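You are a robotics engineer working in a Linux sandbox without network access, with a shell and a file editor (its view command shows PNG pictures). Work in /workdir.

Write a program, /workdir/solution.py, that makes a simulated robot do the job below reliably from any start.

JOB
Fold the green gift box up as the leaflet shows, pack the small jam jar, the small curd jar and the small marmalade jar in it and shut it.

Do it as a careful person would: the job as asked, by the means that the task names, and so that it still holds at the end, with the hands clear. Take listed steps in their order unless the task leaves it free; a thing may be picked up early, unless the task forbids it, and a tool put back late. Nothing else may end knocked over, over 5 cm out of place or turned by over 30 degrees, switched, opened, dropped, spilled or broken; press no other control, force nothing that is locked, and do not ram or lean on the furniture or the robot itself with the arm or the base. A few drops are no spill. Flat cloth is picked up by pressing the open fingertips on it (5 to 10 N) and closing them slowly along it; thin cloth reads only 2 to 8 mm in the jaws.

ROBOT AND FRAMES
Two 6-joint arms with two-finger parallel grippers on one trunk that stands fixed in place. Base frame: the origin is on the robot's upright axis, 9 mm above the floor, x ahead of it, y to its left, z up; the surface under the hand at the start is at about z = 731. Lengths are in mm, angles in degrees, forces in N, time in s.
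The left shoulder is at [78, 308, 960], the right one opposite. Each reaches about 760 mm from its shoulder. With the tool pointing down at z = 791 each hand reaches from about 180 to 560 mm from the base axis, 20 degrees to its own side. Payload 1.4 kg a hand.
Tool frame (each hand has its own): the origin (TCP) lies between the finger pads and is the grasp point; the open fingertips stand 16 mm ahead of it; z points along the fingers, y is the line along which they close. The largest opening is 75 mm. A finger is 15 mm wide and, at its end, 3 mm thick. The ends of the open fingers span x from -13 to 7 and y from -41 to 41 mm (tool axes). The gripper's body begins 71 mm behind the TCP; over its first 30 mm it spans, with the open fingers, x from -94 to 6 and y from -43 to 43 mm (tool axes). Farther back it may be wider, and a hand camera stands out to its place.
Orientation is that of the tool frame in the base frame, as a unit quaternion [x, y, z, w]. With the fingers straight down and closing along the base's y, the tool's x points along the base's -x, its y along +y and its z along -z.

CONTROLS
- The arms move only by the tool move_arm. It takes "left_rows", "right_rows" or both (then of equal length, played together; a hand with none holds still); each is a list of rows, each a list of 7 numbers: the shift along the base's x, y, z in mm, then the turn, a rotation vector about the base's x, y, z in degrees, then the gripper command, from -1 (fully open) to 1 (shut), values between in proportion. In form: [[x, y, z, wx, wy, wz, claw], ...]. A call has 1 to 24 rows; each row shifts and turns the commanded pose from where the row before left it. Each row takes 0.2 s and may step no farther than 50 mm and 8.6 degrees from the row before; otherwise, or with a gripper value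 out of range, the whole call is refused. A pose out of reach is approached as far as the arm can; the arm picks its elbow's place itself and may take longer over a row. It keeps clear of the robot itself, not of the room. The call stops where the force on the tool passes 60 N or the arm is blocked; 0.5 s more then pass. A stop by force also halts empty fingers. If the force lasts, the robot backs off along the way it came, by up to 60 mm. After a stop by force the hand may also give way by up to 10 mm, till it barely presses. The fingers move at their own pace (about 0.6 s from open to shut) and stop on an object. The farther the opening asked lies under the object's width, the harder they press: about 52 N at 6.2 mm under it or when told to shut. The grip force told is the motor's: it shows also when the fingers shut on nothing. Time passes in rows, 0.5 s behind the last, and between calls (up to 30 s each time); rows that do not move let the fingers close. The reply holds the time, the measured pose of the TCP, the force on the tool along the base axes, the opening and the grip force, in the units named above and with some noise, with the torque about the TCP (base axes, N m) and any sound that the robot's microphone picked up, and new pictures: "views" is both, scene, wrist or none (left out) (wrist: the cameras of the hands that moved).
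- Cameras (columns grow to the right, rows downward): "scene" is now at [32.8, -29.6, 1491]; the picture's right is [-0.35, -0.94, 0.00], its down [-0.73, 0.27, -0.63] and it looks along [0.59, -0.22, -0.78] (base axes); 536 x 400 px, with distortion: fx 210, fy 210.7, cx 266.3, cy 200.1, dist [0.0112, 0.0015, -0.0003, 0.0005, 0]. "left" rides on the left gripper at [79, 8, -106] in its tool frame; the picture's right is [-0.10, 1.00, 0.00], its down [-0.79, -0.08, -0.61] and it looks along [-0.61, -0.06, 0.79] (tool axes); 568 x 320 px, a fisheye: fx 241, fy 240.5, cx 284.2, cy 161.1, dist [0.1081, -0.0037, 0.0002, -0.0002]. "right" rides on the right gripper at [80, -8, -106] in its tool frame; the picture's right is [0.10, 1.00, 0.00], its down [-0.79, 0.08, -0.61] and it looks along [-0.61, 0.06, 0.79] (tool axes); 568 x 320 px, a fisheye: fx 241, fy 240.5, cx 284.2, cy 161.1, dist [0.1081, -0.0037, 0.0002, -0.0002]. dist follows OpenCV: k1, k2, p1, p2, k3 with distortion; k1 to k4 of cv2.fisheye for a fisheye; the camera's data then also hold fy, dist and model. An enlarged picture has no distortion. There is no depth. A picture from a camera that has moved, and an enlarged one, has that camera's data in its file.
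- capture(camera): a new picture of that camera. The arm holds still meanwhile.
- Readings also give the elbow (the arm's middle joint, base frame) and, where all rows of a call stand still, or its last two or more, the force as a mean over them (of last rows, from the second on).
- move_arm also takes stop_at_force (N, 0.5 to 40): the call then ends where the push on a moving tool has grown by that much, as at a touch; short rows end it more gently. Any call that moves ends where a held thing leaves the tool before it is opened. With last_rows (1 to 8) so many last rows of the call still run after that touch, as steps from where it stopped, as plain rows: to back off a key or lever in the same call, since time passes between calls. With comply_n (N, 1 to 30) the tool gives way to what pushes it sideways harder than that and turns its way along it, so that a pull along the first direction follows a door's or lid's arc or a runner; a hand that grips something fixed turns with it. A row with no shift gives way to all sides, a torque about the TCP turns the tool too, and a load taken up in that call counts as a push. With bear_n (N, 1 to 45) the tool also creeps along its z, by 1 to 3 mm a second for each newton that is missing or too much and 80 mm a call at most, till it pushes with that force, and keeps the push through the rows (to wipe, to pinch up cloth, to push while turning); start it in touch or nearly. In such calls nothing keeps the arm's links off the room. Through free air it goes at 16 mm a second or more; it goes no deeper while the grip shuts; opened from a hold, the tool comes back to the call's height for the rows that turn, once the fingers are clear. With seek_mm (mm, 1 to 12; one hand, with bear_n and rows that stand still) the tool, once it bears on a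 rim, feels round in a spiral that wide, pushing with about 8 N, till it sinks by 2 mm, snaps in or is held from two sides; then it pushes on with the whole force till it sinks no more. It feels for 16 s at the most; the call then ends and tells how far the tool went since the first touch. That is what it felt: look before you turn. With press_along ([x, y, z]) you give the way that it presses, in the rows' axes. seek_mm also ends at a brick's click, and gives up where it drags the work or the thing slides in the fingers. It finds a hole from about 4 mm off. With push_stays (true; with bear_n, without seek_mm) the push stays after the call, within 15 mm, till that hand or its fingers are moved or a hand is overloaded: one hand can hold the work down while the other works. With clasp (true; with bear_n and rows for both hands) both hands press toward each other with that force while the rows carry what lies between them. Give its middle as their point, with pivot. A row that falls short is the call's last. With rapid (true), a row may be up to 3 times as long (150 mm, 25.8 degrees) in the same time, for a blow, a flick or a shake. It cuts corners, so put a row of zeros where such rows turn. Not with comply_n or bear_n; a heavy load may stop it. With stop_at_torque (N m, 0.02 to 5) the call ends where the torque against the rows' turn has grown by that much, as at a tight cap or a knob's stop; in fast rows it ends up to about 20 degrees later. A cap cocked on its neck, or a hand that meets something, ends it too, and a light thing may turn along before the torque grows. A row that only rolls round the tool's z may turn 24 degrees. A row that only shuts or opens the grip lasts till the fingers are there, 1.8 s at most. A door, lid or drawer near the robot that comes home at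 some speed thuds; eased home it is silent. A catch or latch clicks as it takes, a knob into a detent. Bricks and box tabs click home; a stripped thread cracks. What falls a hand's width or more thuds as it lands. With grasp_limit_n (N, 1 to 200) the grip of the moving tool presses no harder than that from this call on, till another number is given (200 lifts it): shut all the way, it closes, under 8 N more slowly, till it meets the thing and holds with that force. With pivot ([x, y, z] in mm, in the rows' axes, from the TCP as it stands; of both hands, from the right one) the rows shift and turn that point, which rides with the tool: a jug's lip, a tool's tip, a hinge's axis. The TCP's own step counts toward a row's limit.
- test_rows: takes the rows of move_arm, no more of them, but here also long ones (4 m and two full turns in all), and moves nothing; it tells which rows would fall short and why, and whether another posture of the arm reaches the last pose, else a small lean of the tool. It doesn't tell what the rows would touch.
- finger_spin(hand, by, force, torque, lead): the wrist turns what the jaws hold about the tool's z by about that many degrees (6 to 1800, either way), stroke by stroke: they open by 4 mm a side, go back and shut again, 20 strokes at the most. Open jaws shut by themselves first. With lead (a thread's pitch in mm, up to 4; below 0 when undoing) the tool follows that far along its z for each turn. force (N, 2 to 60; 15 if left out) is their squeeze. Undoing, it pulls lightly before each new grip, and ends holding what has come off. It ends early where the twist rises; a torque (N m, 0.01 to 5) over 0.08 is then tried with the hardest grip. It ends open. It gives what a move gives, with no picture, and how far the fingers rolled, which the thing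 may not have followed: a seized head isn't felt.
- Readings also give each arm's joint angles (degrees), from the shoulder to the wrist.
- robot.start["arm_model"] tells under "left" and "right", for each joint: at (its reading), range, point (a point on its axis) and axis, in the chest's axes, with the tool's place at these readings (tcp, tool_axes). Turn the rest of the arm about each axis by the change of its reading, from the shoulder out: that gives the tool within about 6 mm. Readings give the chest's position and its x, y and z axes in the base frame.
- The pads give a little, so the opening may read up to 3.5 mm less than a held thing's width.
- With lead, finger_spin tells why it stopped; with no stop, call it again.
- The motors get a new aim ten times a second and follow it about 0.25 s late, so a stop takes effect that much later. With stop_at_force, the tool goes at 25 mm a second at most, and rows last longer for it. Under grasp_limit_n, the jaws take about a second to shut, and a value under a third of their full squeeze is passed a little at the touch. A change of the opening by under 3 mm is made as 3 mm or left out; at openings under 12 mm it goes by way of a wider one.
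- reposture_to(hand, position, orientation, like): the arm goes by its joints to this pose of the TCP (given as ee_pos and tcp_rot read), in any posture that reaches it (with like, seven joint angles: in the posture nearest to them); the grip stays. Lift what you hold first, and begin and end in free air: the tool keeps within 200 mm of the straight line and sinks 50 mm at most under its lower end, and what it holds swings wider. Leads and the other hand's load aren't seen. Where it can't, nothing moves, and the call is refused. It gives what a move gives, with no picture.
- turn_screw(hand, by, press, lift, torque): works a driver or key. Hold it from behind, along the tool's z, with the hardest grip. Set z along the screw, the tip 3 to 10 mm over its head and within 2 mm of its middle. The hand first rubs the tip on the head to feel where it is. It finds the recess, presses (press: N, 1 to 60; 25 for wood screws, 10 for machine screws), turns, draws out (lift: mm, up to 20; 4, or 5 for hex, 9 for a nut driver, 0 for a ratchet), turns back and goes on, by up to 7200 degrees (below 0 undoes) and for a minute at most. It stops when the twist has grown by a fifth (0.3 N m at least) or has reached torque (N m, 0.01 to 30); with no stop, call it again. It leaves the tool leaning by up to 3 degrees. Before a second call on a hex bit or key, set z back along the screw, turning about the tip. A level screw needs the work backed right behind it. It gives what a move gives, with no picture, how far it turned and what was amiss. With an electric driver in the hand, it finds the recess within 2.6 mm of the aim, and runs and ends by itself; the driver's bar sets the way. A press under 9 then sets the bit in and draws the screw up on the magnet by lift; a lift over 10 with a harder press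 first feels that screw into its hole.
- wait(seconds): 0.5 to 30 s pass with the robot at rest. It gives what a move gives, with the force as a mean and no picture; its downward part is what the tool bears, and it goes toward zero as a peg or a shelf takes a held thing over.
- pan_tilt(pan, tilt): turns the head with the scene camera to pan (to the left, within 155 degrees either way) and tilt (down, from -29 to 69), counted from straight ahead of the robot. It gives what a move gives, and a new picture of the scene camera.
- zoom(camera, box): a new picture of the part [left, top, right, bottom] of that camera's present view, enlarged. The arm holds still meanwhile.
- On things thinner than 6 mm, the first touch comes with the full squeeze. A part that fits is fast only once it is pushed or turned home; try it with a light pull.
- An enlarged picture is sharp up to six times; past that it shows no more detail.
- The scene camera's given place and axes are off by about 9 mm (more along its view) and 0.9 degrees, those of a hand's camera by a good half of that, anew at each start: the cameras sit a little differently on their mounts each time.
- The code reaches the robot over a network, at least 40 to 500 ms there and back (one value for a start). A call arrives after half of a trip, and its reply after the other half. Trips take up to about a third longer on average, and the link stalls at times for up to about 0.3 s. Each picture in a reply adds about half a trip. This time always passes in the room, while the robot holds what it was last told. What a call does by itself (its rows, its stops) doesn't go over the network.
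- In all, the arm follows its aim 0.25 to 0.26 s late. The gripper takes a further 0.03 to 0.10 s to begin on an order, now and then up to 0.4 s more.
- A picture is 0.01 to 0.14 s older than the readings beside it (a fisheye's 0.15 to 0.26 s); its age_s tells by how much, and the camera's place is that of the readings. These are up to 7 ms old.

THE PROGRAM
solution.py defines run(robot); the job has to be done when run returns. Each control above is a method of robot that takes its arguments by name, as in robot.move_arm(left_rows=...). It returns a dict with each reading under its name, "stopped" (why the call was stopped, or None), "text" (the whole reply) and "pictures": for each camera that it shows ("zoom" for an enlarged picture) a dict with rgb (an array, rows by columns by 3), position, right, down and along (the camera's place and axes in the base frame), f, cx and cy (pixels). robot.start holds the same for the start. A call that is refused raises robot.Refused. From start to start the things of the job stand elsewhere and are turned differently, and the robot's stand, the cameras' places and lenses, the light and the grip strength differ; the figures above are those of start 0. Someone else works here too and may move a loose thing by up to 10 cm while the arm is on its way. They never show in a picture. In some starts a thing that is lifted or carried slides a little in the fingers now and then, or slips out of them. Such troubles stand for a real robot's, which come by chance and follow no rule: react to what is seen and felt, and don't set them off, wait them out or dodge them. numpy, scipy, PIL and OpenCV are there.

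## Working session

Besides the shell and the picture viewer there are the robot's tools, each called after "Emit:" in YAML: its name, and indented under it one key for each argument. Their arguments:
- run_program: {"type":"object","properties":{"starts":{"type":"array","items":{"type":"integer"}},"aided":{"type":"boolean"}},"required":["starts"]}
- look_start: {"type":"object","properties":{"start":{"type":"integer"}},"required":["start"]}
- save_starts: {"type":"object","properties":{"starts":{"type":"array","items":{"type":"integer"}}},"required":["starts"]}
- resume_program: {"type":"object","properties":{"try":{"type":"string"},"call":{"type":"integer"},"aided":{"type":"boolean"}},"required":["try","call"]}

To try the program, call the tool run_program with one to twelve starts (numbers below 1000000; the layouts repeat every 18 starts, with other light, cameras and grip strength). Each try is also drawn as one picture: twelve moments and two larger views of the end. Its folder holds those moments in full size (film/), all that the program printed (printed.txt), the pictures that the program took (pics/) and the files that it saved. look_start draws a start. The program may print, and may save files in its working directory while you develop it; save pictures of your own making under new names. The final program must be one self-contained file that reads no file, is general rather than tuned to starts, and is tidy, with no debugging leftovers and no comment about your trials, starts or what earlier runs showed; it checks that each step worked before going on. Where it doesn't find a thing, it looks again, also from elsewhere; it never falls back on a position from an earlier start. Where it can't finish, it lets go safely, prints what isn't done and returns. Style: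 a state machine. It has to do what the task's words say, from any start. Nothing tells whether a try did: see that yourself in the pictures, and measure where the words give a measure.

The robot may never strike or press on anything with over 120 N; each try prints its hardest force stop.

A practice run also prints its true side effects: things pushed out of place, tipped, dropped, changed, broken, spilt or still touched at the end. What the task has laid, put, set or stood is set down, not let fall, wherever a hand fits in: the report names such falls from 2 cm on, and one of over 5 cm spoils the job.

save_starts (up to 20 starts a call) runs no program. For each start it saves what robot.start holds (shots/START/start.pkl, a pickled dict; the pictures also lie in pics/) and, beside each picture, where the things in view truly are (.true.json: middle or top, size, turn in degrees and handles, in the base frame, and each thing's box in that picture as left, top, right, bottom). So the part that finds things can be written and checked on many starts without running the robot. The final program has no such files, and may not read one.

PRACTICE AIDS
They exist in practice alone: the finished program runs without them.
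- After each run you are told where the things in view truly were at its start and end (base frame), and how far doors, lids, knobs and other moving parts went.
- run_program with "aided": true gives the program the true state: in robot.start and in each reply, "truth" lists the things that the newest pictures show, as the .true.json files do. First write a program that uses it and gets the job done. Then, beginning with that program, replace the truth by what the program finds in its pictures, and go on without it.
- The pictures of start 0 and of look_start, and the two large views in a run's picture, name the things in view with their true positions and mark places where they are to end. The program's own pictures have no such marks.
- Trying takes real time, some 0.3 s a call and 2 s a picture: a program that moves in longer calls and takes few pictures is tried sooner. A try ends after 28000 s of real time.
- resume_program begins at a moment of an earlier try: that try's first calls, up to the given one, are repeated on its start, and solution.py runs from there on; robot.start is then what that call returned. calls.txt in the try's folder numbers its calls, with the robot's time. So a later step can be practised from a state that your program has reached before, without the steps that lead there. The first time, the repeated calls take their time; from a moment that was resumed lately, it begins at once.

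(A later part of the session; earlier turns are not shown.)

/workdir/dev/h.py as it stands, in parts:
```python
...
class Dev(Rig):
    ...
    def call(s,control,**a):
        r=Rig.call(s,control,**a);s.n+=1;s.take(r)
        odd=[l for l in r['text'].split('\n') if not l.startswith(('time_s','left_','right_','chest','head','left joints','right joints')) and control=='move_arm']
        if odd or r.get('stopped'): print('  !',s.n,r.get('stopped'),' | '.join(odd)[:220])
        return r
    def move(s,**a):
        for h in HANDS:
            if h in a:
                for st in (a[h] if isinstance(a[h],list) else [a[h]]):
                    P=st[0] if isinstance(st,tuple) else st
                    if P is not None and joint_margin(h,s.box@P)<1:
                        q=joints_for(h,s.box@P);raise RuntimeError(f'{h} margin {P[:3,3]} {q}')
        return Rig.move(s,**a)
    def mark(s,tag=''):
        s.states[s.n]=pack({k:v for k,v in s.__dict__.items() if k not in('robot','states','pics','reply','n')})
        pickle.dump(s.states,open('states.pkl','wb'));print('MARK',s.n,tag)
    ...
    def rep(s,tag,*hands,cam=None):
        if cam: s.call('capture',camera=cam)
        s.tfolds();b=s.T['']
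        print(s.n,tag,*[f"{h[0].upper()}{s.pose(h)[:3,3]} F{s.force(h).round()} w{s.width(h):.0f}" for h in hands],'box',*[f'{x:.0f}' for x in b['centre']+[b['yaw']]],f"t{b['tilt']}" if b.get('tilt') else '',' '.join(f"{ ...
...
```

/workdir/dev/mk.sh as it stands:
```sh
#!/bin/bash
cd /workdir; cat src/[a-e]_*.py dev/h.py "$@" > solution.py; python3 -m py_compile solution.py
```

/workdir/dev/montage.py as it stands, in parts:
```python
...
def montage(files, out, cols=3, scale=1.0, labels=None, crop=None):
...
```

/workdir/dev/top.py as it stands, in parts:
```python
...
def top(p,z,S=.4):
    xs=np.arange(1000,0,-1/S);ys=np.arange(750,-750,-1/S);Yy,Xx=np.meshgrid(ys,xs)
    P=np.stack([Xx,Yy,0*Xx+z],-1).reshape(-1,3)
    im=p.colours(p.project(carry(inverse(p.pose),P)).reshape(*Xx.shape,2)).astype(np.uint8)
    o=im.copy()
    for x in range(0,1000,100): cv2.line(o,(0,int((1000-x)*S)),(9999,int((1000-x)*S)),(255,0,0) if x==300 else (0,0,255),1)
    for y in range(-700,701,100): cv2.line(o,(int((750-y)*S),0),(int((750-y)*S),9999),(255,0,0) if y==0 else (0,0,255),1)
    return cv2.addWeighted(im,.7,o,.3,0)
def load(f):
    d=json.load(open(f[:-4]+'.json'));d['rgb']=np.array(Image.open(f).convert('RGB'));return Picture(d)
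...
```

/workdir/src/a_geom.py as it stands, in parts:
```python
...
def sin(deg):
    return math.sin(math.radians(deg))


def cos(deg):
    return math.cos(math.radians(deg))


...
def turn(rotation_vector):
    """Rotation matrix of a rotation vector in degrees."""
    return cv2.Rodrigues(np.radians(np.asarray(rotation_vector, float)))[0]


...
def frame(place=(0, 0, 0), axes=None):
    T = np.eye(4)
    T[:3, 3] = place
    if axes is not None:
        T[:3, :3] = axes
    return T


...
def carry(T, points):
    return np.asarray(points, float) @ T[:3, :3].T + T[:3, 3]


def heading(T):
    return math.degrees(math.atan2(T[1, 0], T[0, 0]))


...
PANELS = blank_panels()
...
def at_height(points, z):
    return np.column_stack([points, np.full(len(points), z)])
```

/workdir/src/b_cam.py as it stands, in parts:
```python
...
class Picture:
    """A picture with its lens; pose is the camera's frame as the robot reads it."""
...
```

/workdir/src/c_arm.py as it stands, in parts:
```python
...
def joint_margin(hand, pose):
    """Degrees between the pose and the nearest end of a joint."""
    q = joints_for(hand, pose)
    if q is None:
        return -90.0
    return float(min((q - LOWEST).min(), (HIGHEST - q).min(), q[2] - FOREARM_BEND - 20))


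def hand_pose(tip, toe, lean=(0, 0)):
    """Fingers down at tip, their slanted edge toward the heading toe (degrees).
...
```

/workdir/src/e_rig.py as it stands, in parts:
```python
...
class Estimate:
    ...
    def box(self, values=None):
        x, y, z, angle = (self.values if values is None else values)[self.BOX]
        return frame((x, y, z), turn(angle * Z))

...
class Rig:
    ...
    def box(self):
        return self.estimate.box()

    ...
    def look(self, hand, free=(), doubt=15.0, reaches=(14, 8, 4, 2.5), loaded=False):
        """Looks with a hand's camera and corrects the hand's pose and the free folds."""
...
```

```bash
cd /workdir && cat src/c_arm.py src/e_rig.py
```

```text
# ---------------------------------------------------------------- arms
# A hand's pose is the frame of its fingertips: the tool's axes, with the
# origin midway between the ends of the fingers.

TIP = frame((0.5, 0, 15.5))
FULL_OPENING = 75.0
SHOULDER = {"left": vec(60, 300, 960), "right": vec(60, -300, 960)}
SHOULDER_OUT, UPPER_ARM, FOREARM, FOREARM_BEND, WRIST_LINK = 20.0, 264.0, 252.2, 13.76, 74.0
WRIST_TO_TIP = vec(44.0, 0, 166.0) + TIP[:3, 3]
LOWEST = vec(-140, -88, 2, -88, -88, -118)
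HIGHEST = vec(140, 118, 175, 88, 88, 118)


def joints_for(hand, pose):
    """Swing, shoulder, elbow, pitch, yaw and roll for a pose; None if it is too far."""
    axes = pose[:3, :3]
    wrist = pose[:3, 3] - axes @ WRIST_TO_TIP - SHOULDER[hand]
    swing = math.degrees(math.atan2(wrist[1], wrist[0]))
    back = turn(-swing * Z)
    wrist, axes = back @ wrist, back @ axes
    pitch = math.degrees(math.atan2(axes[0, 2], axes[2, 2])) % 360
    yaw = math.degrees(math.asin(np.clip(-axes[1, 2], -1, 1)))
    rest = (turn(pitch * Y) @ turn(yaw * X)).T @ axes
    roll = math.degrees(math.atan2(rest[1, 0], rest[0, 0]))
    out, up = wrist[0] - SHOULDER_OUT - WRIST_LINK * sin(pitch), wrist[2] - WRIST_LINK * cos(pitch)
    straight = (out * out + up * up - UPPER_ARM ** 2 - FOREARM ** 2) / (2 * UPPER_ARM * FOREARM)
    if abs(straight) >= 1:
        return None
    bend = math.degrees(math.acos(straight))
    shoulder = math.degrees(math.atan2(out, up)
                            - math.atan2(FOREARM * sin(bend), UPPER_ARM + FOREARM * cos(bend)))
    elbow = bend + FOREARM_BEND
    return vec(swing, shoulder, elbow, pitch - shoulder - elbow, yaw, roll)


def link_frames(hand, q):
    """Frames at the six joints and, last, at the fingertips."""
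    steps = ((SHOULDER[hand], Z), (SHOULDER_OUT * X, Y), (UPPER_ARM * Z, Y),
             (FOREARM * vec(-sin(FOREARM_BEND), 0, cos(FOREARM_BEND)), Y),
             (WRIST_LINK * Z, X), (0 * Z, Z))
    frames = [np.eye(4)]
    for (shift, axis), angle in zip(steps, q):
        frames.append(frames[-1] @ frame(shift, turn(axis * angle)))
    return frames[1:] + [frames[-1] @ frame(WRIST_TO_TIP)]


def joint_margin(hand, pose):
    """Degrees between the pose and the nearest end of a joint."""
    q = joints_for(hand, pose)
    if q is None:
        return -90.0
    return float(min((q - LOWEST).min(), (HIGHEST - q).min(), q[2] - FOREARM_BEND - 20))


def hand_pose(tip, toe, lean=(0, 0)):
    """Fingers down at tip, their slanted edge toward the heading toe (degrees).

    lean: degrees by which the wrist is then tipped toward x and toward y.
    """
    upright = turn(toe * Z) @ np.diag([-1.0, 1.0, -1.0])
    return frame(tip, turn((-lean[1], lean[0], 0)) @ upright)


def finger_edges(opening):
    """Points on the fingers' outline as the hand's camera sees it, and the directions there."""
    corners = np.array([(6.3, 21, -59.5), (6.3, 7.4, -27.1), (6.3, 2.7, -0.3), (6.3, 0, -0.3),
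                        (-6.2, 0, -0.3), (-34.3, 1.35, -31.5)]) + (0, opening / 2 + 0.5, 0)
    spans = ((8, 0.03, 0.9), (8, 0.1, 0.92), (2, 0.4, 0.6), (3, 0.3, 0.8), (10, 0.1, 1.0))
    points, directions = [], []
    for side in (-1, 1):
        ends = corners * (1, side, 1)
        for a, b, (count, first, last) in zip(ends, ends[1:], spans):
            points += [a + (b - a) * t for t in np.linspace(first, last, count)]
            directions += [side * unit(b - a)] * count
    return np.array(points), np.array(directions)


def nudged(pose, change):
    """The pose shifted by change[:3] and turned about its own origin by change[3:]."""
    return frame(pose[:3, 3] + change[:3], turn(change[3:6]) @ pose[:3, :3])


def image_normals(picture, points, directions):
    pixels = picture.project(points)
    along = picture.project(points + 0.3 * directions) - pixels
    along /= np.linalg.norm(along, axis=1, keepdims=True) + 1e-9
    return pixels, np.column_stack([-along[:, 1], along[:, 0]])


def calibrate_mount(picture, nominal, opening):
    """Where the camera truly sits on the hand, from the open fingers in its picture.

    Returns that frame and the share of the fingers' outline that fits it.
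    """
    points, directions = finger_edges(opening)
    change = np.zeros(6)
    for reach in (20, 14, 9, 5, 3):
        view = inverse(nudged(nominal, change))
        pixels, normals = image_normals(picture, carry(view, points), directions @ view[:3, :3].T)
        offsets = np.arange(-reach, reach + 0.1, 0.5)
        light = picture.colours(pixels[:, None] + offsets[:, None] * normals[:, None]).max(-1)
        found, strength = steepest_rise(light, offsets, np.roll(light, 4, 1) < 95)
        seen = pixels + found[:, None] * normals

        def residuals(c):
            now = picture.project(carry(inverse(nudged(nominal, c)), points))
            return ((now - seen) * normals).sum(1)[strength > 25]

        change, _ = solve(residuals, change, vec(4, 4, 4, 0.3, 0.3, 0.3), reach / 6)
    return nudged(nominal, change), np.sum(abs(residuals(change)) < 0.6) / len(points)


# ---------------------------------------------------------------- where things truly are

class Estimate:
    """Kalman filter over the box's place, each arm's errors and the head camera's error."""

    BOX = slice(0, 4)  # x, y, table height, heading
    PART = {"left": slice(4, 22), "right": slice(22, 40), "scene": slice(40, 46)}
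    # joint offsets, sag of three joints, fingertip shift, shoulder shift, shoulder turn
    ARM_SPREAD = [1, 1, 1, 3, 3, 3] + [0.7] * 3 + [1.2] * 3 + [7] * 3 + [0.6] * 3

    def __init__(self):
        self.values = np.zeros(46)
        self.covariance = np.diag(vec(0, 0, 12, 0, *self.ARM_SPREAD * 2, 6, 6, 8, 0.6, 0.6, 0.6) ** 2)

    def box(self, values=None):
        x, y, z, angle = (self.values if values is None else values)[self.BOX]
        return frame((x, y, z), turn(angle * Z))

    def box_may_have_moved(self, shift, angle):
        self.covariance[self.BOX, self.BOX] += np.diag(vec(shift, shift, 0, angle) ** 2)

    def true_pose(self, part, read, values=None):
        """The true pose of a hand, or of the head camera, that is read as given."""
        e = (self.values if values is None else values)[self.PART[part]]
        if part == "scene":
            return nudged(read, e)
        q = joints_for(part, read)
        if q is None:
            return read
        links = link_frames(part, q)
        hand = (links[5][:3, 3] + links[6][:3, 3]) / 2
        across = links[0][:3, 0]
        levers = [(hand - links[joint][:3, 3]) @ across / 400 for joint in (1, 2, 3)]
        q = q + e[:6] + vec(0, *(e[6:9] * levers), 0, 0)
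        return frame(e[12:15]) @ about(SHOULDER[part], e[15:18]) @ link_frames(part, q)[-1] @ frame(e[9:12])

    def reading_for(self, hand, pose):
        """The reading at which the hand truly has the pose."""
        read = pose
        for _ in range(3):
            read = nudged(read, difference(pose, self.true_pose(hand, read)))
        return read

    def update(self, view_of, slack, fit):
        """Takes in a picture. view_of(values) is its camera in the box frame, slack the
        part of that which the filter doesn't model, and fit(camera, prior) the fit."""
        camera = view_of(self.values)
        jacobian = np.column_stack([difference(view_of(self.values + 0.01 * step), camera) / 0.01
                                    for step in np.eye(len(self.values))])
        prior = jacobian @ self.covariance @ jacobian.T + np.diag(slack ** 2)
        change, covariance = fit(camera, prior)
        gain = self.covariance @ jacobian.T @ np.linalg.inv(prior)
        self.values = self.values + gain @ change
        self.covariance = self.covariance - gain @ (prior - covariance) @ gain.T
        return nudged(camera, change)


def difference(pose, other):
    """The change that nudges other to pose."""
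    return np.r_[pose[:3, 3] - other[:3, 3], turn_of(pose[:3, :3] @ other[:3, :3].T)]


def between(a, b, share):
    return nudged(a, share * difference(b, a))


# ---------------------------------------------------------------- the robot

class Rig:
    """The robot, moved and watched in the frame of the box."""

    def __init__(self, robot):
        self.robot = robot
        self.reply = robot.start
        self.estimate = Estimate()
        self.folds = dict.fromkeys(CREASES, 0.0)
        self.aim = {hand: self.reading(hand) for hand in HANDS}
        self.opening = {hand: self.width(hand) for hand in HANDS}
        self.trim = {hand: np.zeros(6) for hand in HANDS}
        self.nominal_mount, self.mount = {}, {}
        for hand in HANDS:
            picture = Picture(robot.start["pictures"][hand])
            self.nominal_mount[hand] = inverse(self.reading(hand)) @ picture.pose
            self.mount[hand], _ = calibrate_mount(picture, self.nominal_mount[hand], self.width(hand))

    def call(self, control, **arguments):
        reply = getattr(self.robot, control)(**arguments)
        if "left_ee_pos" in reply:
            self.reply = reply
        return reply

    def reading(self, hand):
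        axes = Rotation.from_quat(self.reply[f"{hand}_tcp_rot"]).as_matrix()
        return frame(self.reply[f"{hand}_ee_pos"], axes) @ TIP

    def width(self, hand):
        return self.reply[f"{hand}_grip_width"]

    def force(self, hand):
        return self.box[:3, :3].T @ self.reply.get(f"{hand}_mean force", self.reply[f"{hand}_force"])

    @property
    def box(self):
        return self.estimate.box()

    def pose(self, hand, read=None):
        """The hand's true pose in the box frame."""
        read = self.reading(hand) if read is None else read
        return inverse(self.box) @ nudged(self.estimate.true_pose(hand, read), self.trim[hand])

    def aimed(self, hand):
        return self.pose(hand, self.aim[hand])

    def reading_for(self, hand, pose):
        return self.estimate.reading_for(hand, nudged(self.box @ pose, -self.trim[hand]))

    def move(self, speed=150.0, rest=0, **arguments):
        """Moves each named hand through its list of poses (box frame), or of (pose, opening).

        The hands' lists are played together; other arguments go to move_arm.
        """
        paths = {hand: arguments.pop(hand) for hand in HANDS if hand in arguments}
        paths = {hand: path if isinstance(path, list) else [path] for hand, path in paths.items()}
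        rows = {hand: [] for hand in paths}
        for index in range(max(map(len, paths.values()))):
            legs, count = {}, 1
            for hand, path in paths.items():
                stop = path[index] if index < len(path) else None
                pose, opening = stop if isinstance(stop, tuple) else (stop, self.opening[hand])
                goal = self.aim[hand] if pose is None else self.reading_for(hand, pose)
                legs[hand] = (self.aim[hand], goal, self.opening[hand], opening)
                change = difference(goal, self.aim[hand])
                count = max(count, math.ceil(np.linalg.norm(change[:3]) / (0.2 * speed)),
                            math.ceil(np.linalg.norm(change[3:]) / min(8.0, speed / 12)))
                self.aim[hand], self.opening[hand] = goal, opening
            for hand, (a, b, was, now) in legs.items():
                tools = [between(a, b, i / count) @ inverse(TIP) for i in range(count + 1)]
                rows[hand] += [[*difference(tools[i + 1], tools[i]), claw(was + (now - was) * (i + 1) / count)]
                               for i in range(count)]
        for hand in rows:
            rows[hand] += [[0] * 6 + [claw(self.opening[hand])]] * rest
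        for first in range(0, len(next(iter(rows.values()))), 24):
            part = {f"{hand}_rows": np.round(r[first:first + 24], 4).tolist() for hand, r in rows.items()}
            reply = self.call("move_arm", **part, **arguments)
            if reply["stopped"] or "out of reach" in reply["text"]:
                self.aim.update({hand: self.reading(hand) for hand in rows})
                return False
        return True

    def look(self, hand, free=(), doubt=15.0, reaches=(14, 8, 4, 2.5), loaded=False):
        """Looks with a hand's camera and corrects the hand's pose and the free folds."""
        picture = Picture(self.call("capture", camera=hand)["pictures"][hand])
        read = picture.pose @ inverse(self.nominal_mount[hand])
        estimate, counts = self.estimate, []

        def view_of(values):
            return inverse(estimate.box(values)) @ estimate.true_pose(hand, read, values) @ self.mount[hand]

        def fit(camera, prior):
            whole = np.diag(np.full(6 + len(free), doubt ** 2))
            whole[:6, :6] = prior
            change, covariance, *found = fit_box(picture, camera, self.folds, free, whole, reaches)
            counts.extend(found)
            for name, d in zip(free, change[6:]):
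                self.folds[name] += d
            return change[:6], covariance[:6, :6]

        slack = vec(0.8, 0.8, 0.5, 0.15, 0.15, 0.15) * (4 if loaded else 1)
        camera = estimate.update(view_of, slack, fit)
        self.trim[hand] = difference(self.box @ camera @ inverse(self.mount[hand]), estimate.true_pose(hand, read))
        return counts


def claw(opening):
    return float(np.clip(1 - 2 * opening / FULL_OPENING, -1, 1))
```

```bash
cd /workdir && cat src/b_cam.py src/d_see.py; cat dev/e8.py dev/e9.py; ls runs; ls runs/013_start10 runs/013_start10/film
```

```text
# ---------------------------------------------------------------- pictures

class Picture:
    """A picture with its lens; pose is the camera's frame as the robot reads it."""

    def __init__(self, data):
        self.rgb = np.asarray(data["rgb"], np.float32)
        self.height, self.width = self.rgb.shape[:2]
        axes = np.column_stack([data["right"], data["down"], data["along"]])
        self.pose = frame(data["position"], Rotation.from_matrix(axes).as_matrix())
        self.focal = vec(data["f"], data.get("fy", data["f"]))
        self.centre = vec(data["cx"], data["cy"])
        self.model = data.get("model")
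        self.dist = np.asarray(data.get("dist", np.zeros(5)), float)

    def project(self, points):
        """Pixels of points given in the camera's frame."""
        x, y, z = np.asarray(points, float).T
        k = self.dist
        if self.model == "fisheye":
            radius = np.hypot(x, y) + 1e-9
            angle = np.minimum(np.arctan2(radius, z), 1.75)
            a2 = angle * angle
            scale = angle * (1 + a2 * (k[0] + a2 * (k[1] + a2 * (k[2] + a2 * k[3])))) / radius
            x, y = x * scale, y * scale
        else:
            z = np.maximum(z, 1.0)
            x, y = np.clip(x / z, -4, 4), np.clip(y / z, -4, 4)
            r2 = x * x + y * y
            scale = 1 + r2 * (k[0] + r2 * (k[1] + r2 * k[4]))
            x, y = (x * scale + 2 * k[2] * x * y + k[3] * (r2 + 2 * x * x),
                    y * scale + 2 * k[3] * x * y + k[2] * (r2 + 2 * y * y))
        return np.stack([x, y], -1) * self.focal + self.centre

    def rays(self, pixels):
        """Unit directions, in the camera's frame, of the pixels."""
        pixels = np.asarray(pixels, float).reshape(-1, 1, 2)
        K = np.array([[self.focal[0], 0, self.centre[0]], [0, self.focal[1], self.centre[1]], [0, 0, 1]])
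        undo = cv2.fisheye.undistortPoints if self.model == "fisheye" else cv2.undistortPoints
        rays = at_height(undo(pixels, K, self.dist)[:, 0], 1.0)
        return rays / np.linalg.norm(rays, axis=1, keepdims=True)

    def holds(self, pixels, margin):
        inside = np.all((pixels > margin) & (pixels < vec(self.width, self.height) - 1 - margin), -1)
        if self.model == "fisheye":
            inside &= np.linalg.norm((pixels - self.centre) / self.focal, axis=-1) < 1.2
        return inside

    def colours(self, pixels):
        return sample(self.rgb, pixels)


def sample(image, pixels):
    """Values of the image at an array of pixels whose last axis is (column, row)."""
    pixels = np.asarray(pixels, np.float32)
    if pixels.ndim == 2:
        return sample(image, pixels[:, None])[:, 0]
    return cv2.remap(image, pixels[..., 0], pixels[..., 1], cv2.INTER_LINEAR, borderMode=cv2.BORDER_REPLICATE)


def greenness(rgb):
    """About 0.3 on the card and about 0 on anything grey."""
    r, g, b = np.moveaxis(rgb, -1, 0)
    return (g - 0.75 * r - 0.25 * b) / (g + r + 20.0)


def steepest_rise(profiles, offsets, allowed=True):
    """Where each row of profiles rises most, to a fraction of a step, and by how much."""
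    rise = np.zeros_like(profiles)
    rise[:, 2:-2] = profiles[:, 4:] + profiles[:, 3:-1] - profiles[:, 1:-3] - profiles[:, :-4]
    best = np.clip(np.argmax(rise * allowed, 1), 1, len(offsets) - 2)
    rows = np.arange(len(profiles))
    before, peak, after = rise[rows, best - 1], rise[rows, best], rise[rows, best + 1]
    shift = np.clip(0.5 * (after - before) / np.maximum(2 * peak - before - after, 1e-6), -1, 1)
    strength = (rise * allowed)[rows, best]
    return offsets[best] + shift * (offsets[1] - offsets[0]), strength


def solve(residuals, values, spread, tolerance, rounds=3):
    """Robust least squares; spread is how far each value is expected to lie from zero."""
    values = np.array(values, float)
    for _ in range(rounds):
        error = residuals(values)
        jacobian = np.column_stack([(residuals(values + 1e-2 * step) - error) / 1e-2
                                    for step in np.eye(len(values))])
        change = np.zeros(len(values))
        for _ in range(4):
            weight = 1 / (1 + ((error + jacobian @ change) / tolerance) ** 2) / tolerance ** 2
            information = jacobian.T @ (jacobian * weight[:, None]) + np.diag(1 / spread ** 2)
            change = -np.linalg.solve(information, jacobian.T @ (weight * error) + values / spread ** 2)
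        values += change
    return values, np.linalg.inv(information)


# ---------------------------------------------------------------- the box in pictures

def dense_outline(corners):
    corners = np.asarray(corners, float)
    return np.concatenate([np.linspace(a, b, max(1, int(np.linalg.norm(b - a) / 8)), endpoint=False)
                           for a, b in zip(corners, np.roll(corners, -1, 0))])


RIMS = {name: along_outline(panel[3], 4.0) for name, panel in PANELS.items()}
FACES = {name: dense_outline(panel[3]) for name, panel in PANELS.items()}


def box_mask(picture, view, frames, scale=2):
    """The box drawn into the picture; view takes box points to the camera's frame."""
    mask = np.zeros((picture.height * scale, picture.width * scale), np.uint8)
    for name, T in frames.items():
        for z in (0, BOARD / 2, BOARD):
            pixels = (picture.project(carry(view @ T, at_height(FACES[name], z))) + 0.5) * scale - 0.5
            cv2.fillPoly(mask, [np.round(pixels * 8).astype(np.int32)], 1, shift=3)
    return mask


def silhouette(picture, view, folds):
    """Rows of: panel number, point on the flat blank, its pixel, outward normal in the picture."""
    frames = panel_frames(folds)
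    mask = box_mask(picture, view, frames).astype(np.float32)
    rows = []
    for number, (name, T) in enumerate(frames.items()):
        points, directions = RIMS[name]
        V = view @ T
        under, normals = image_normals(picture, carry(V, at_height(points, 0)),
                                       at_height(directions, 0) @ V[:3, :3].T)
        over = picture.project(carry(V, at_height(points, BOARD)))
        middle = (under + over) / 2
        step = normals * (abs(((over - under) * normals).sum(1, keepdims=True)) / 2 + 2)
        ahead = sample(mask, (middle + step) * 2 + 0.5) > 0.5
        behind = sample(mask, (middle - step) * 2 + 0.5) > 0.5
        normals = np.where(ahead[:, None], -normals, normals)
        upper = ((over - under) * normals).sum(1) > 0
        pixels = np.where(upper[:, None], over, under)
        free = sample(mask, (pixels + 5 * normals) * 2 + 0.5) < 0.5
        keep = (ahead != behind) & free & picture.holds(pixels, 4)
        rows.append(np.column_stack([np.full(len(points), number), points, upper * BOARD,
                                     pixels, normals])[keep])
    return np.concatenate(rows)


def find_card_edges(picture, pixels, normals, reach):
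    """Along each normal, the place where green card gives way to something lighter."""
    offsets = np.arange(-reach - 6, reach + 2.1, 0.5)
    rgb = picture.colours(pixels[:, None] + offsets[:, None] * normals[:, None])
    green = greenness(rgb) > 0.12
    inside = np.roll(green, 4, 1) | np.roll(green, 8, 1) | np.roll(green, 12, 1)
    found, strength = steepest_rise(rgb[..., 0], offsets,
                                    inside & ~np.roll(green, -4, 1) & (abs(offsets) <= reach))
    return pixels + found[:, None] * normals, strength > 50


def fit_box(picture, camera, folds, free, prior, reaches):
    """Fits the camera's pose in the box frame, and the free folds, to the box's outline.

    prior is the covariance of these unknowns. Returns their change, its covariance and
    the numbers of outline points that fit and that were looked for.
    """
    root = np.linalg.cholesky(prior)

    def state(values):
        change = root @ values
        return (inverse(nudged(camera, change)),
                {**folds, **{name: folds[name] + d for name, d in zip(free, change[6:])}})

    values = np.zeros(len(prior))
    for reach in reaches:
        rows = silhouette(picture, *state(values))
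        sought = len(rows)
        if not sought:
            return np.zeros(len(prior)), prior, 0, 0
        seen, found = find_card_edges(picture, rows[:, 4:6], rows[:, 6:8], reach)
        rows, seen = rows[found], seen[found]

        def residuals(v):
            view, angles = state(v)
            T = np.array(list(panel_frames(angles).values()))[rows[:, 0].astype(int)]
            points = np.einsum("nij,nj->ni", T[:, :3, :3], rows[:, 1:4]) + T[:, :3, 3]
            return ((picture.project(carry(view, points)) - seen) * rows[:, 6:8]).sum(1)

        values, covariance = solve(residuals, values, np.full(len(values), 0.4), max(0.6, reach / 5), 2)
    fitting = int(np.sum(abs(residuals(values)) < 1.2))
    return root @ values, root @ covariance @ root.T / 0.4 ** 2, fitting, sought
def run(robot):
    r=Dev(robot,('008_start4',11))
    r.move(right=hand_pose([110,-150,120],150,(0,-20)))
    for i in range(4):
        r.move(left=nudged(r.aimed('left'),vec(0,-20,0,0,0,0)),speed=40,rest=1);r.rep('drag','left',cam='scene')
    T=r.T[''];r.estimate.values[[0,1,3]]=[*T['centre'][:2],T['yaw']];r.estimate.box_may_have_moved(1,.5)
    R=lambda v,z,l=-45:hand_pose([55,v,z],180,(0,l))
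    r.move(right=R(-135,40),rest=2);print(r.look('right'));r.mark()
    r.move(right=[R(-135,-22),R(-103,-22)],speed=50,rest=2);r.rep('under','right',cam='right')
    def A(a,l,rad=50): return R(-51.5-rad*cos(a)-4*sin(a),1.5+rad*sin(a)-4*cos(a),l)
    for a in (-10,0,10,20,30):
        r.move(right=A(a,-55),speed=40,rest=3);r.rep(f'a{a}','right',cam='scene')
    r.move(right=A(-10,-55),speed=40,rest=3);r.rep(f'back','right',cam='scene')
    for top in (60,90,110,130):
        r.move(right=[A(a,-55) for a in range(0,top+1,10)],speed=60,rest=3);r.rep(f'a{top}','right',cam='scene')
        r.move(right=[A(a,-55) for a in range(top,-1,-10)],speed=60,rest=3);r.rep(f'back','right',cam='scene')
    r.call('wait',seconds=20);r.rep(f'wait','right',cam='scene')
    r.mark()
def run(robot):
    r=Dev(robot)
    W=lambda P:inverse(r.box)@P
    r.move(right=W(hand_pose([300,-300,930],0)),left=(hand_pose([0,30,100],30),40),rest=2);print(r.look('left',reaches=(30,20,12,6,3)))
    B0=r.box.copy()
    for op,dz in ((0,-8),(40,-8),(40,-25),(70,-3)):
        L=lambda z:hand_pose([0,30,z],30)
        r.move(left=[(L(25),op)],rest=2);r.look('left');r.settle('left',L(25))
        r.move(left=L(3+dz),speed=40,rest=2);r.rep(f'press {op} {dz}','left')
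        for i in range(2):
            r.move(left=nudged(r.aimed('left'),vec(10,-20,0,0,0,0)),speed=30,rest=1);r.rep('drag','left',cam='scene')
        P=r.pose('left');r.move(left=[nudged(P,vec(0,0,0,0,0,0)),nudged(P,vec(0,0,25,0,0,0))]);retruth(r)
        if np.linalg.norm(r.box[:3,3]-B0[:3,3])>45: break
    r.mark()
002_start7
003_start1
004_start7
005_start1
006_start1
007_start4
008_start4
009_start4
010_start4
011_start4
012_start4
013_start10
runs/013_start10:
calls.txt
film
film.png
pics
printed.txt
solution.py
states.pkl

runs/013_start10/film:
00_0s.png
01_5s.png
02_14s.png
03_16s.png
04_18s.png
05_25s.png
06_29s.png
07_30s.png
08_37s.png
09_39s.png
10_43s.png
11_44s.png
```

View /workdir/start0/pics/000_scene.png

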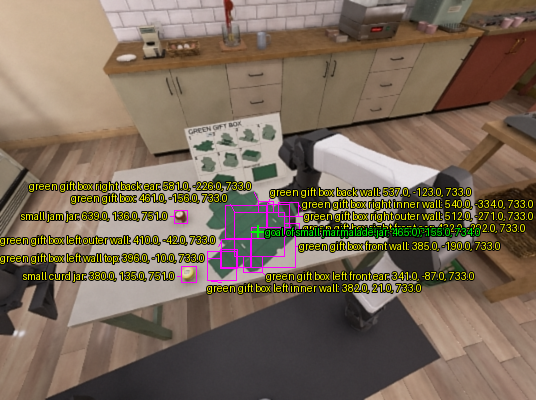

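View /workdir/runs/013_start10/film.png

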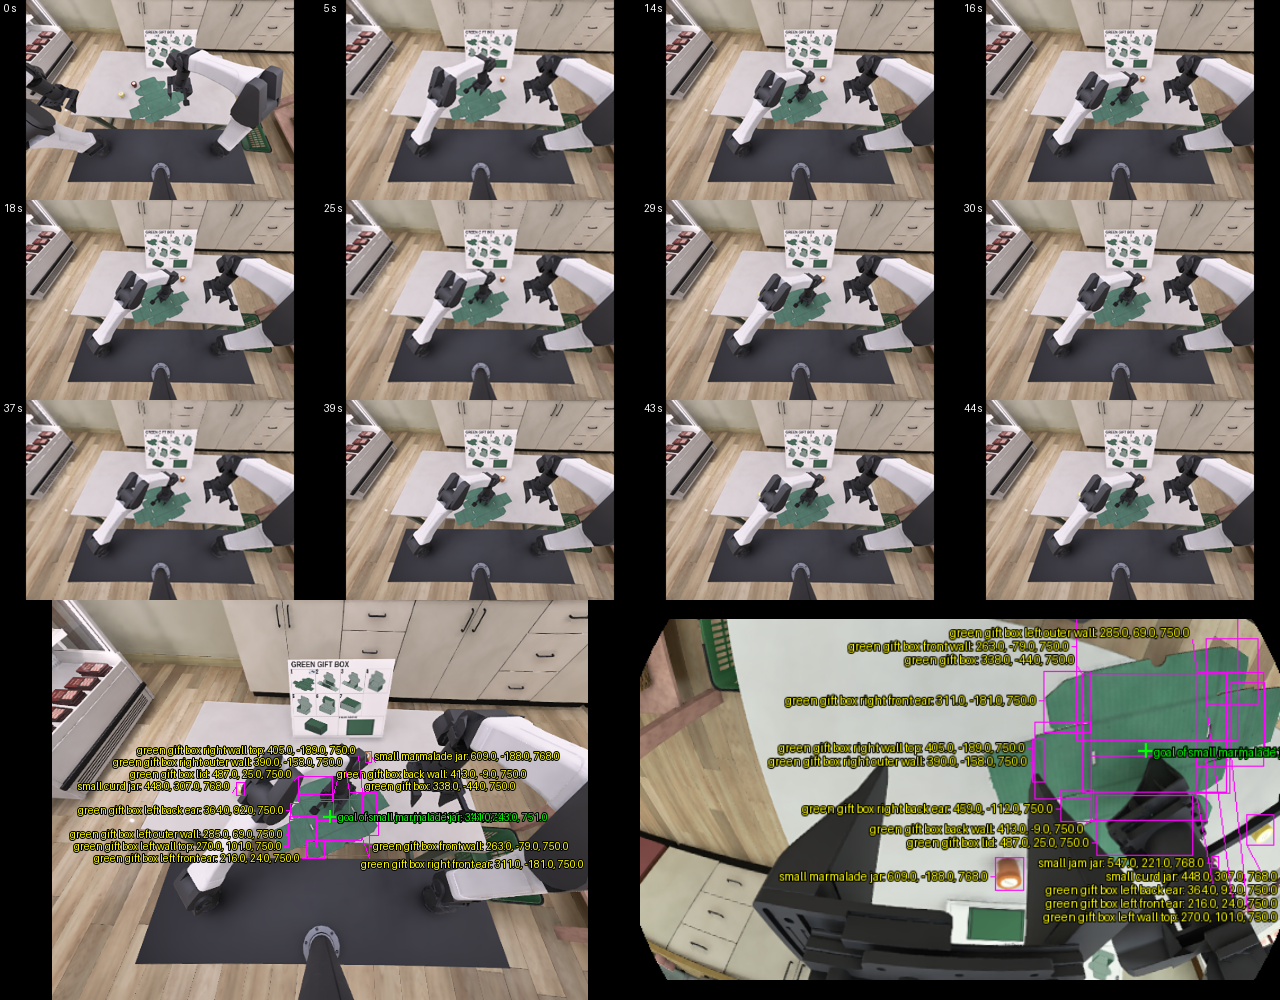

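```bash
cd /workdir && cat runs/013_start10/printed.txt | head -40; cat shots/10/pics/*scene*.true.json | head -c 3500
```

```text
[214, 282]
7 press 0 -8 L[ 3.2 30.3  1.8] F[0. 1. 2.] w0 box 378 13 750 -66  
9 drag L[10.2 15.7  1.6] F[-1.  0.  1.] w0 box 371 4 750 -65  
11 drag L[20.4 -6.8  2. ] F[-1. -1.  1.] w0 box 363 -6 750 -65  
18 press 40 -8 L[ 1.7 29.7  1.6] F[-5. -2.  2.] w40 box 363 -6 750 -65  
20 drag L[10.8 14.2  1.9] F[-3. -1.  2.] w40 box 359 -12 750 -65  
22 drag L[22.4 -6.8  2.1] F[-3. -1.  1.] w40 box 352 -20 750 -65  
29 press 40 -25 L[ 2.5 29.3  0.8] F[ 2.  1. 10.] w40 box 352 -20 750 -65  
31 drag L[ 7.9 20.1  1.1] F[-7.  0.  7.] w40 box 349 -27 750 -65  
33 drag L[20.2  0.8  1.5] F[-2.  1.  8.] w40 box 338 -44 750 -65  
MARK 35 
{"time_s": 0.0, "things": [{"name": "green gift box", "centre": [378.0, 13.0, 750.0], "size": [186.0, 103.0, 3.0], "yaw": -66.0, "tilt": 0, "foot_top_z": [748.0, 751.0], "box": [238, 189, 293, 229]}, {"name": "small jam jar", "centre": [547.0, 221.0, 768.0], "size": [43.0, 43.0, 40.0], "yaw": -179.0, "tilt": 0, "foot_top_z": [748.0, 788.0], "box": [210, 162, 222, 176]}, {"name": "green gift box inside", "top": [381.0, 14.0, 751.0], "size": [142.0, 76.0], "yaw": -66.0}, {"name": "small curd jar", "centre": [448.0, 307.0, 768.0], "size": [43.0, 43.0, 40.0], "yaw": 30.0, "tilt": 0, "foot_top_z": [748.0, 788.0], "box": [184, 182, 198, 196]}, {"name": "small marmalade jar", "centre": [609.0, -188.0, 768.0], "size": [43.0, 43.0, 40.0], "yaw": 60.0, "tilt": 0, "foot_top_z": [748.0, 788.0]}, {"name": "green gift box right front ear", "centre": [350.0, -124.0, 750.0], "handles": [[360.0, -137.0, 750.0]], "moves": "turns", "axis": [-0.91, -0.41, 0.0], "pivot": [339.0, -104.0, 750.0], "now": -0.0, "shut_open": [90.0, 0.0], "box": [293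, 207, 309, 224]}, {"name": "green gift box front wall", "centre": [302.0, -22.0, 750.0], "moves": "turns", "axis": [-0.41, 0.91, 0.0], "pivot": [331.0, -9.0, 750.0], "now": 0.0, "shut_open": [90.0, 0.0], "box": [249, 211, 301, 244]}, {"name": "green gift box right outer wall", "centre": [429.0, -101.0, 750.0], "moves": "turns", "axis": [-0.91, -0.41, 0.0], "pivot": [416.0, -72.0, 750.0], "now": -0.0, "shut_open": [90.0, 0.0], "box": [281, 183, 308, 211]}, {"name": "green gift box right wall top", "centre": [444.0, -133.0, 750.0], "moves": "turns", "axis": [-0.91, -0.41, 0.0], "pivot": [442.0, -130.0, 750.0], "now": -0.0, "shut_open": [90.0, 0.0], "box": [296, 184, 309, 203]}, {"name": "green gift box right inner wall", "centre": [458.0, -164.0, 750.0], "handles": [[467.0, -185.0, 750.0]], "moves": "turns", "axis": [-0.91, -0.41, 0.0], "pivot": [445.0, -136.0, 750.0], "now": -0.0, "shut_open": [90.0, 0.0], "box": [297, 183, 317, 203]}, {"name": "green gift box right back ear", "centre": [498.0, -56.0, 750.0], "handles": [[502.0, -73.0, 750.0]], "moves": "turns", "axis": [-0.91, -0.41, 0.0], "pivot": [491.0, -35.0, 750.0], "now": 0.0, "shut_open": [90.0, 0.0], "box": [274, 176, 283, 189]}, {"name": "green gift box left front ear", "centre": [257.0, 81.0, 750.0], "handles": [[254.0, 98.0, 750.0]], "moves": "turns", "axis": [0.91, 0.41, 0.0], "pivot": [264.0, 60.0, 750.0], "now": -0.0, "shut_open": [90.0, 0.0], "box": [238, 230, 255, 246]}, {"name": "green gift box back wall", "centre": [454.0, 47.0, 750.0], "moves": "turns", "axis": [0.41, -0.91, 0.0], "pivot": [425.0, 34.0, 750.0], "now": -0.0, "shut_open": [90.0, 0.0], "box": [234, 178, 281, 206]}, {"name": "green gift box left outer wall", "centre": [326.0, 126.0, 750.0], "moves": "turns", "axis": [0.91, 0.41, 0.0], "pivot":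 [339.0, 98.0, 750.0], "now": -0.0, "shut_open": [90.0, 0.0], "box": [222, 206, 248, 236]}, {"name": "green gift box left wall top", "centre": [312.0, 158.0, 750.0], "moves": "turns", "axis": [0.91, 0.41, 0.0], "pivot": [313.0, 155.0, 750.0], "now": -0.0, "shut_open": [90.0, 0.0], "box": [222, 213, 232, 235]}, {"name": "green gift box left back ear", "centre": [406.0, 149.0, 750.0], "handles": [[395.0, 162.0, 750.0]], "moves": "turns", "axis": [0.91, 0.41, 0.0], "pivot": [417.0, 129.0, 750.0], "now": 0.0, "shut_open": [90.0, 0.0], "box": [224, 193, 239, 209]}]}
```

```bash
cd /workdir && cat dev/top.py dev/montage.py; ls view | head -30; ls shots/0 shots/0/pics
```

```text
import pickle,sys,json
for f in ('src/a_geom.py','src/b_cam.py'): exec(open(f).read())
sys.path.insert(0,'dev');from montage import montage
from PIL import Image
def top(p,z,S=.4):
    xs=np.arange(1000,0,-1/S);ys=np.arange(750,-750,-1/S);Yy,Xx=np.meshgrid(ys,xs)
    P=np.stack([Xx,Yy,0*Xx+z],-1).reshape(-1,3)
    im=p.colours(p.project(carry(inverse(p.pose),P)).reshape(*Xx.shape,2)).astype(np.uint8)
    o=im.copy()
    for x in range(0,1000,100): cv2.line(o,(0,int((1000-x)*S)),(9999,int((1000-x)*S)),(255,0,0) if x==300 else (0,0,255),1)
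    for y in range(-700,701,100): cv2.line(o,(int((750-y)*S),0),(int((750-y)*S),9999),(255,0,0) if y==0 else (0,0,255),1)
    return cv2.addWeighted(im,.7,o,.3,0)
def load(f):
    d=json.load(open(f[:-4]+'.json'));d['rgb']=np.array(Image.open(f).convert('RGB'));return Picture(d)
if __name__=='__main__':
    ims=[]
    for s in range(18):
        st=pickle.load(open(f'shots/{s}/start.pkl','rb'));z=[t for t in json.load(open(f'shots/{s}/pics/000_scene.true.json'))['things'] if t['name']=='green gift box'][0]['foot_top_z'][0]
        ims.append(top(Picture(st['pictures']['scene']),z,.27))
    montage(ims,'view/a.png',4,1)
import sys, numpy as np
from PIL import Image, ImageDraw
def montage(files, out, cols=3, scale=1.0, labels=None, crop=None):
    ims=[Image.open(f).convert('RGB') if isinstance(f,str) else Image.fromarray(f) for f in files]
    if crop: ims=[i.crop(crop) for i in ims]
    ims=[i.resize((int(i.width*scale),int(i.height*scale)),Image.LANCZOS) for i in ims]
    w=max(i.width for i in ims);h=max(i.height for i in ims)
    rows=(len(ims)+cols-1)//cols
    M=Image.new('RGB',(w*cols,h*rows))
    for k,i in enumerate(ims):
        d=ImageDraw.Draw(i); d.text((3,3),str(labels[k]) if labels else (files[k][-30:] if isinstance(files[k],str) else str(k)),fill=(255,255,0))
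        M.paste(i,((k%cols)*w,(k//cols)*h))
    M.save(out)
if __name__=='__main__':
    montage(sys.argv[4:],sys.argv[1],int(sys.argv[2]),float(sys.argv[3]))
a.png
b.png
shots/0:
pics
start.pkl

shots/0/pics:
000_left.json
000_left.png
000_left.true.json
000_right.json
000_right.png
000_right.true.json
000_scene.json
000_scene.png
000_scene.true.json
```

```bash
cd /workdir && cat > dev/top2.py <<'EOF'
import sys,pickle,json
sys.path.insert(0,'dev')
src=open('dev/top.py').read().split("if __name__")[0];exec(src)
S=.27
ims=[]
for s in range(18):
    st=pickle.load(open(f'shots/{s}/start.pkl','rb'))
    th={}
    for c in ('left','right','scene'):
        for t in json.load(open(f'shots/{s}/pics/000_{c}.true.json'))['things']: th[t['name']]=t
    b=th['green gift box'];z=b['foot_top_z'][0]
    im=top(Picture(st['pictures']['scene']),z,S)
    px=lambda p:(int((750-p[1])*S),int((1000-p[0])*S))
    B=frame((*b['centre'][:2],0),turn(b['yaw']*Z))
    for n,p in PANELS.items():
        cv2.polylines(im,[np.array([px(q) for q in carry(B,at_height(np.array(p[3],float),0))])],True,(0,255,0),1)
    for n,t in th.items():
        if n.endswith('jar') and 'centre' in t: cv2.circle(im,px(t['centre']),int(21.5*S),(255,0,255),2)
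    ims.append(im[20:250,20:385])
montage(ims,'view/a.png',4,1)
EOF
python3 dev/top2.py
```

```text
(no output)
```

View /workdir/view/a.png

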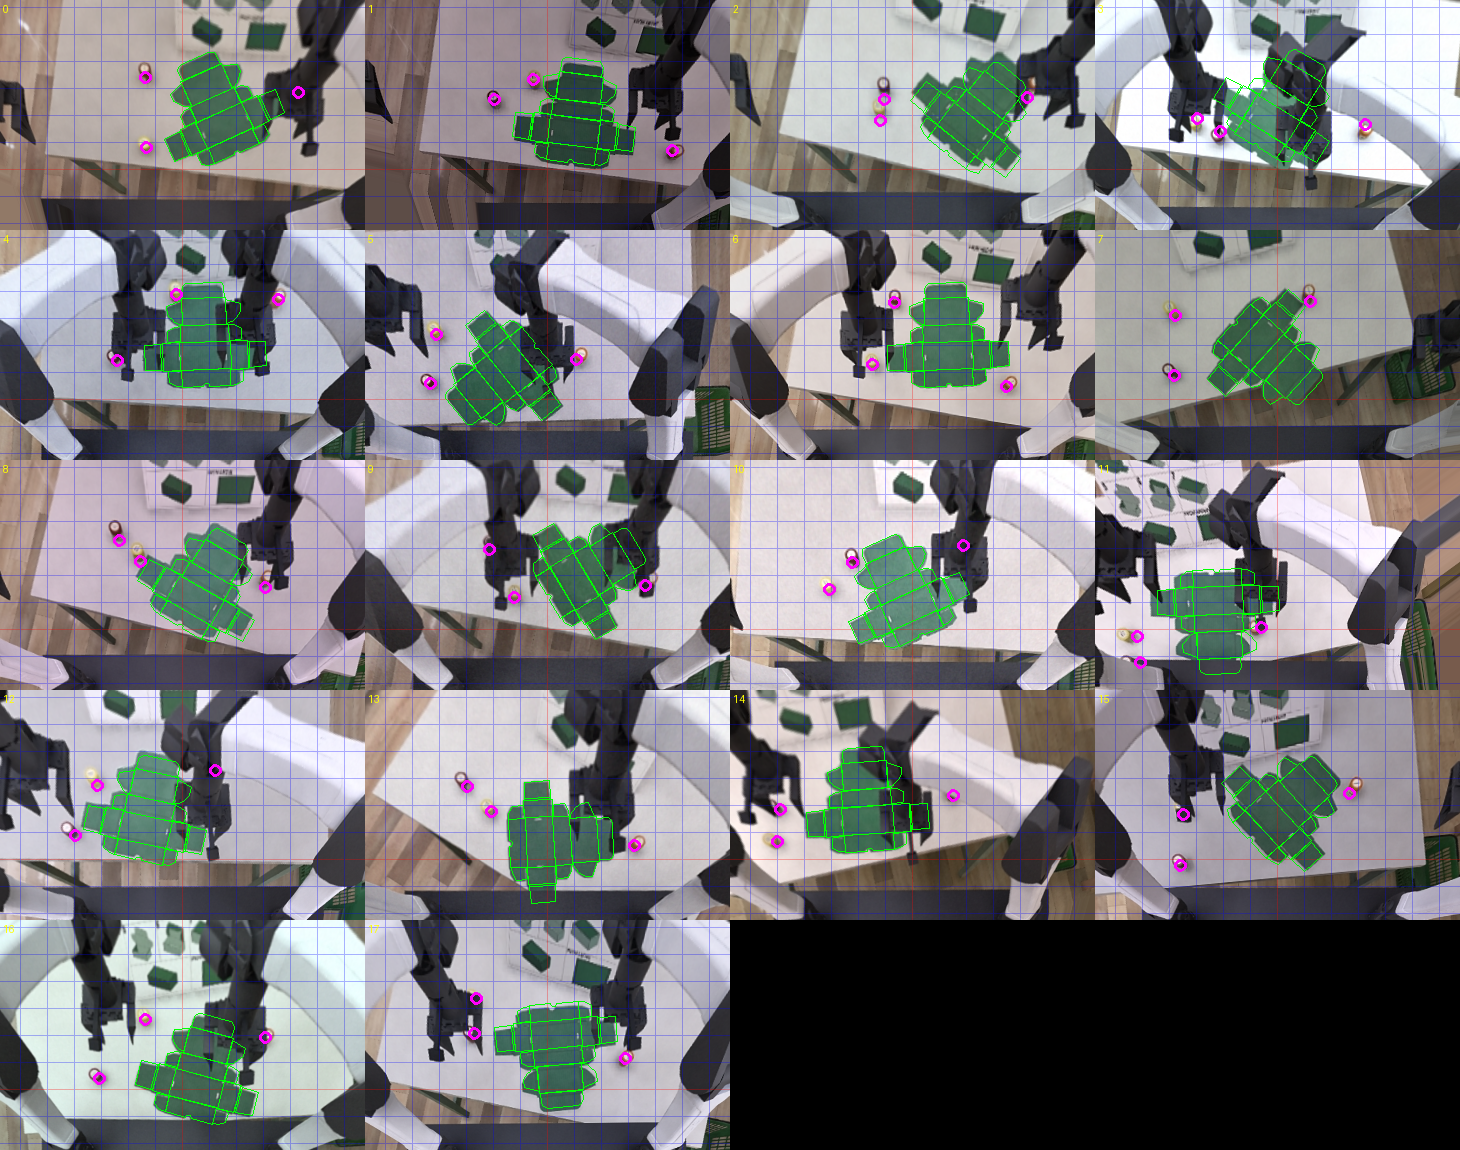

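```bash
cd /workdir && cat > dev/e10.py <<'EOF'
def run(robot):
    r=Dev(robot)
    print(r.box[:3,3],heading(r.box))
    L=lambda z:hand_pose([0,140,z],-90,(0,-20))
    R=lambda v,z,l=40:hand_pose([0,v,z],-90,(0,l))
    for nm,h,f in (('L','left',lambda t:hand_pose([0,140,3],t,(0,-20))),('R','right',lambda t:hand_pose([0,270,-20],t,(0,40)))):
        print(nm,[(t,round(joint_margin(h,r.box@f(t)))) for t in range(-180,180,30)])
EOF
cat > dev/off.py <<'EOF'
import pickle,json,glob,sys
for f in sorted(glob.glob('/workdir/src/[a-e]_*.py')): exec(open(f).read())
np.set_printoptions(precision=1,suppress=True,linewidth=200)
def truth(s):
    th={}
    for c in ('left','right','scene'):
        for t in json.load(open(f'/workdir/shots/{s}/pics/000_{c}.true.json'))['things']: th[t['name']]=t
    return th
def boxof(s):
    b=truth(s)['green gift box'];return frame((*b['centre'][:2],b['foot_top_z'][0]),turn(b['yaw']*Z))
EOF
python3 - <<'EOF'
exec(open('/workdir/dev/off.py').read())
B=boxof(7);print(B[:3,3],heading(B))
for nm,h,f in (('L','left',lambda t:hand_pose([0,140,3],t,(0,-20))),('R','right',lambda t:hand_pose([0,270,-20],t,(0,40))),('R2','right',lambda t:hand_pose([0,200,40],t,(0,40)))):
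    print(nm,(B@f(0))[:3,3],[(t,round(joint_margin(h,B@f(t)))) for t in range(-180,180,30)])
EOF
```

```text
[508.  75. 744.] 138.0
L [414.3 -29.  747. ] [(-180, -11), (-150, -5), (-120, 10), (-90, 24), (-60, 10), (-30, -22), (0, -54), (30, -37), (60, -4), (90, 26), (120, 17), (150, 2)]
R [ 327.3 -125.6  724. ] [(-180, 20), (-150, 22), (-120, 22), (-90, 21), (-60, 18), (-30, 15), (0, 11), (30, -13), (60, -48), (90, -40), (120, -6), (150, 17)]
R2 [374.2 -73.6 784. ] [(-180, 33), (-150, 37), (-120, 39), (-90, 38), (-60, 35), (-30, 31), (0, 22), (30, -10), (60, -43), (90, -47), (120, -13), (150, 19)]
```

```bash
cd /workdir && cat > dev/e10.py <<'EOF'
def run(robot):
    r=Dev(robot)
    L=lambda z:hand_pose([0,140,z],-90,(0,-20))
    R=lambda v,z,l=45:hand_pose([0,v,z],180,(0,l))
    r.move(left=(L(80),30),right=(R(300,120),0),rest=2);print(r.look('left',reaches=(30,20,12,6,3)),r.look('right',reaches=(30,20,12,6,3)))
    r.move(left=L(20),right=R(300,30),rest=2);print(r.look('left'),r.look('right'))
    r.move(left=L(-25),speed=50,rest=2);r.rep('pin','left');r.mark()
    r.move(right=[R(305,-25),R(275,-25)],speed=50,rest=2);r.rep('under','right',cam='right')
    def A(a,l=50,rad=44): return R(214.3+rad*cos(a)+4*sin(a),1.5+rad*sin(a)-4*cos(a),l)
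    for a in (-25,-20,-15,-10,0,10):
        r.move(right=A(a),speed=40,rest=3);r.rep(f'a{a}','right',cam='scene')
    r.move(right=A(-25),speed=40,rest=3);r.rep(f'back','right',cam='scene')
    for top in (40,70,90,110,130):
        r.move(right=[A(a) for a in range(0,top+1,10)],speed=60,rest=3);r.rep(f'a{top}','right',cam='scene')
        r.move(right=[A(a) for a in range(top,-1,-10)],speed=60,rest=3);r.rep(f'back','right',cam='scene')
    r.call('wait',seconds=20);r.rep(f'wait','right',cam='scene')
    r.mark()
EOF
dev/mk.sh dev/e10.py
```

```text
(no output)
```

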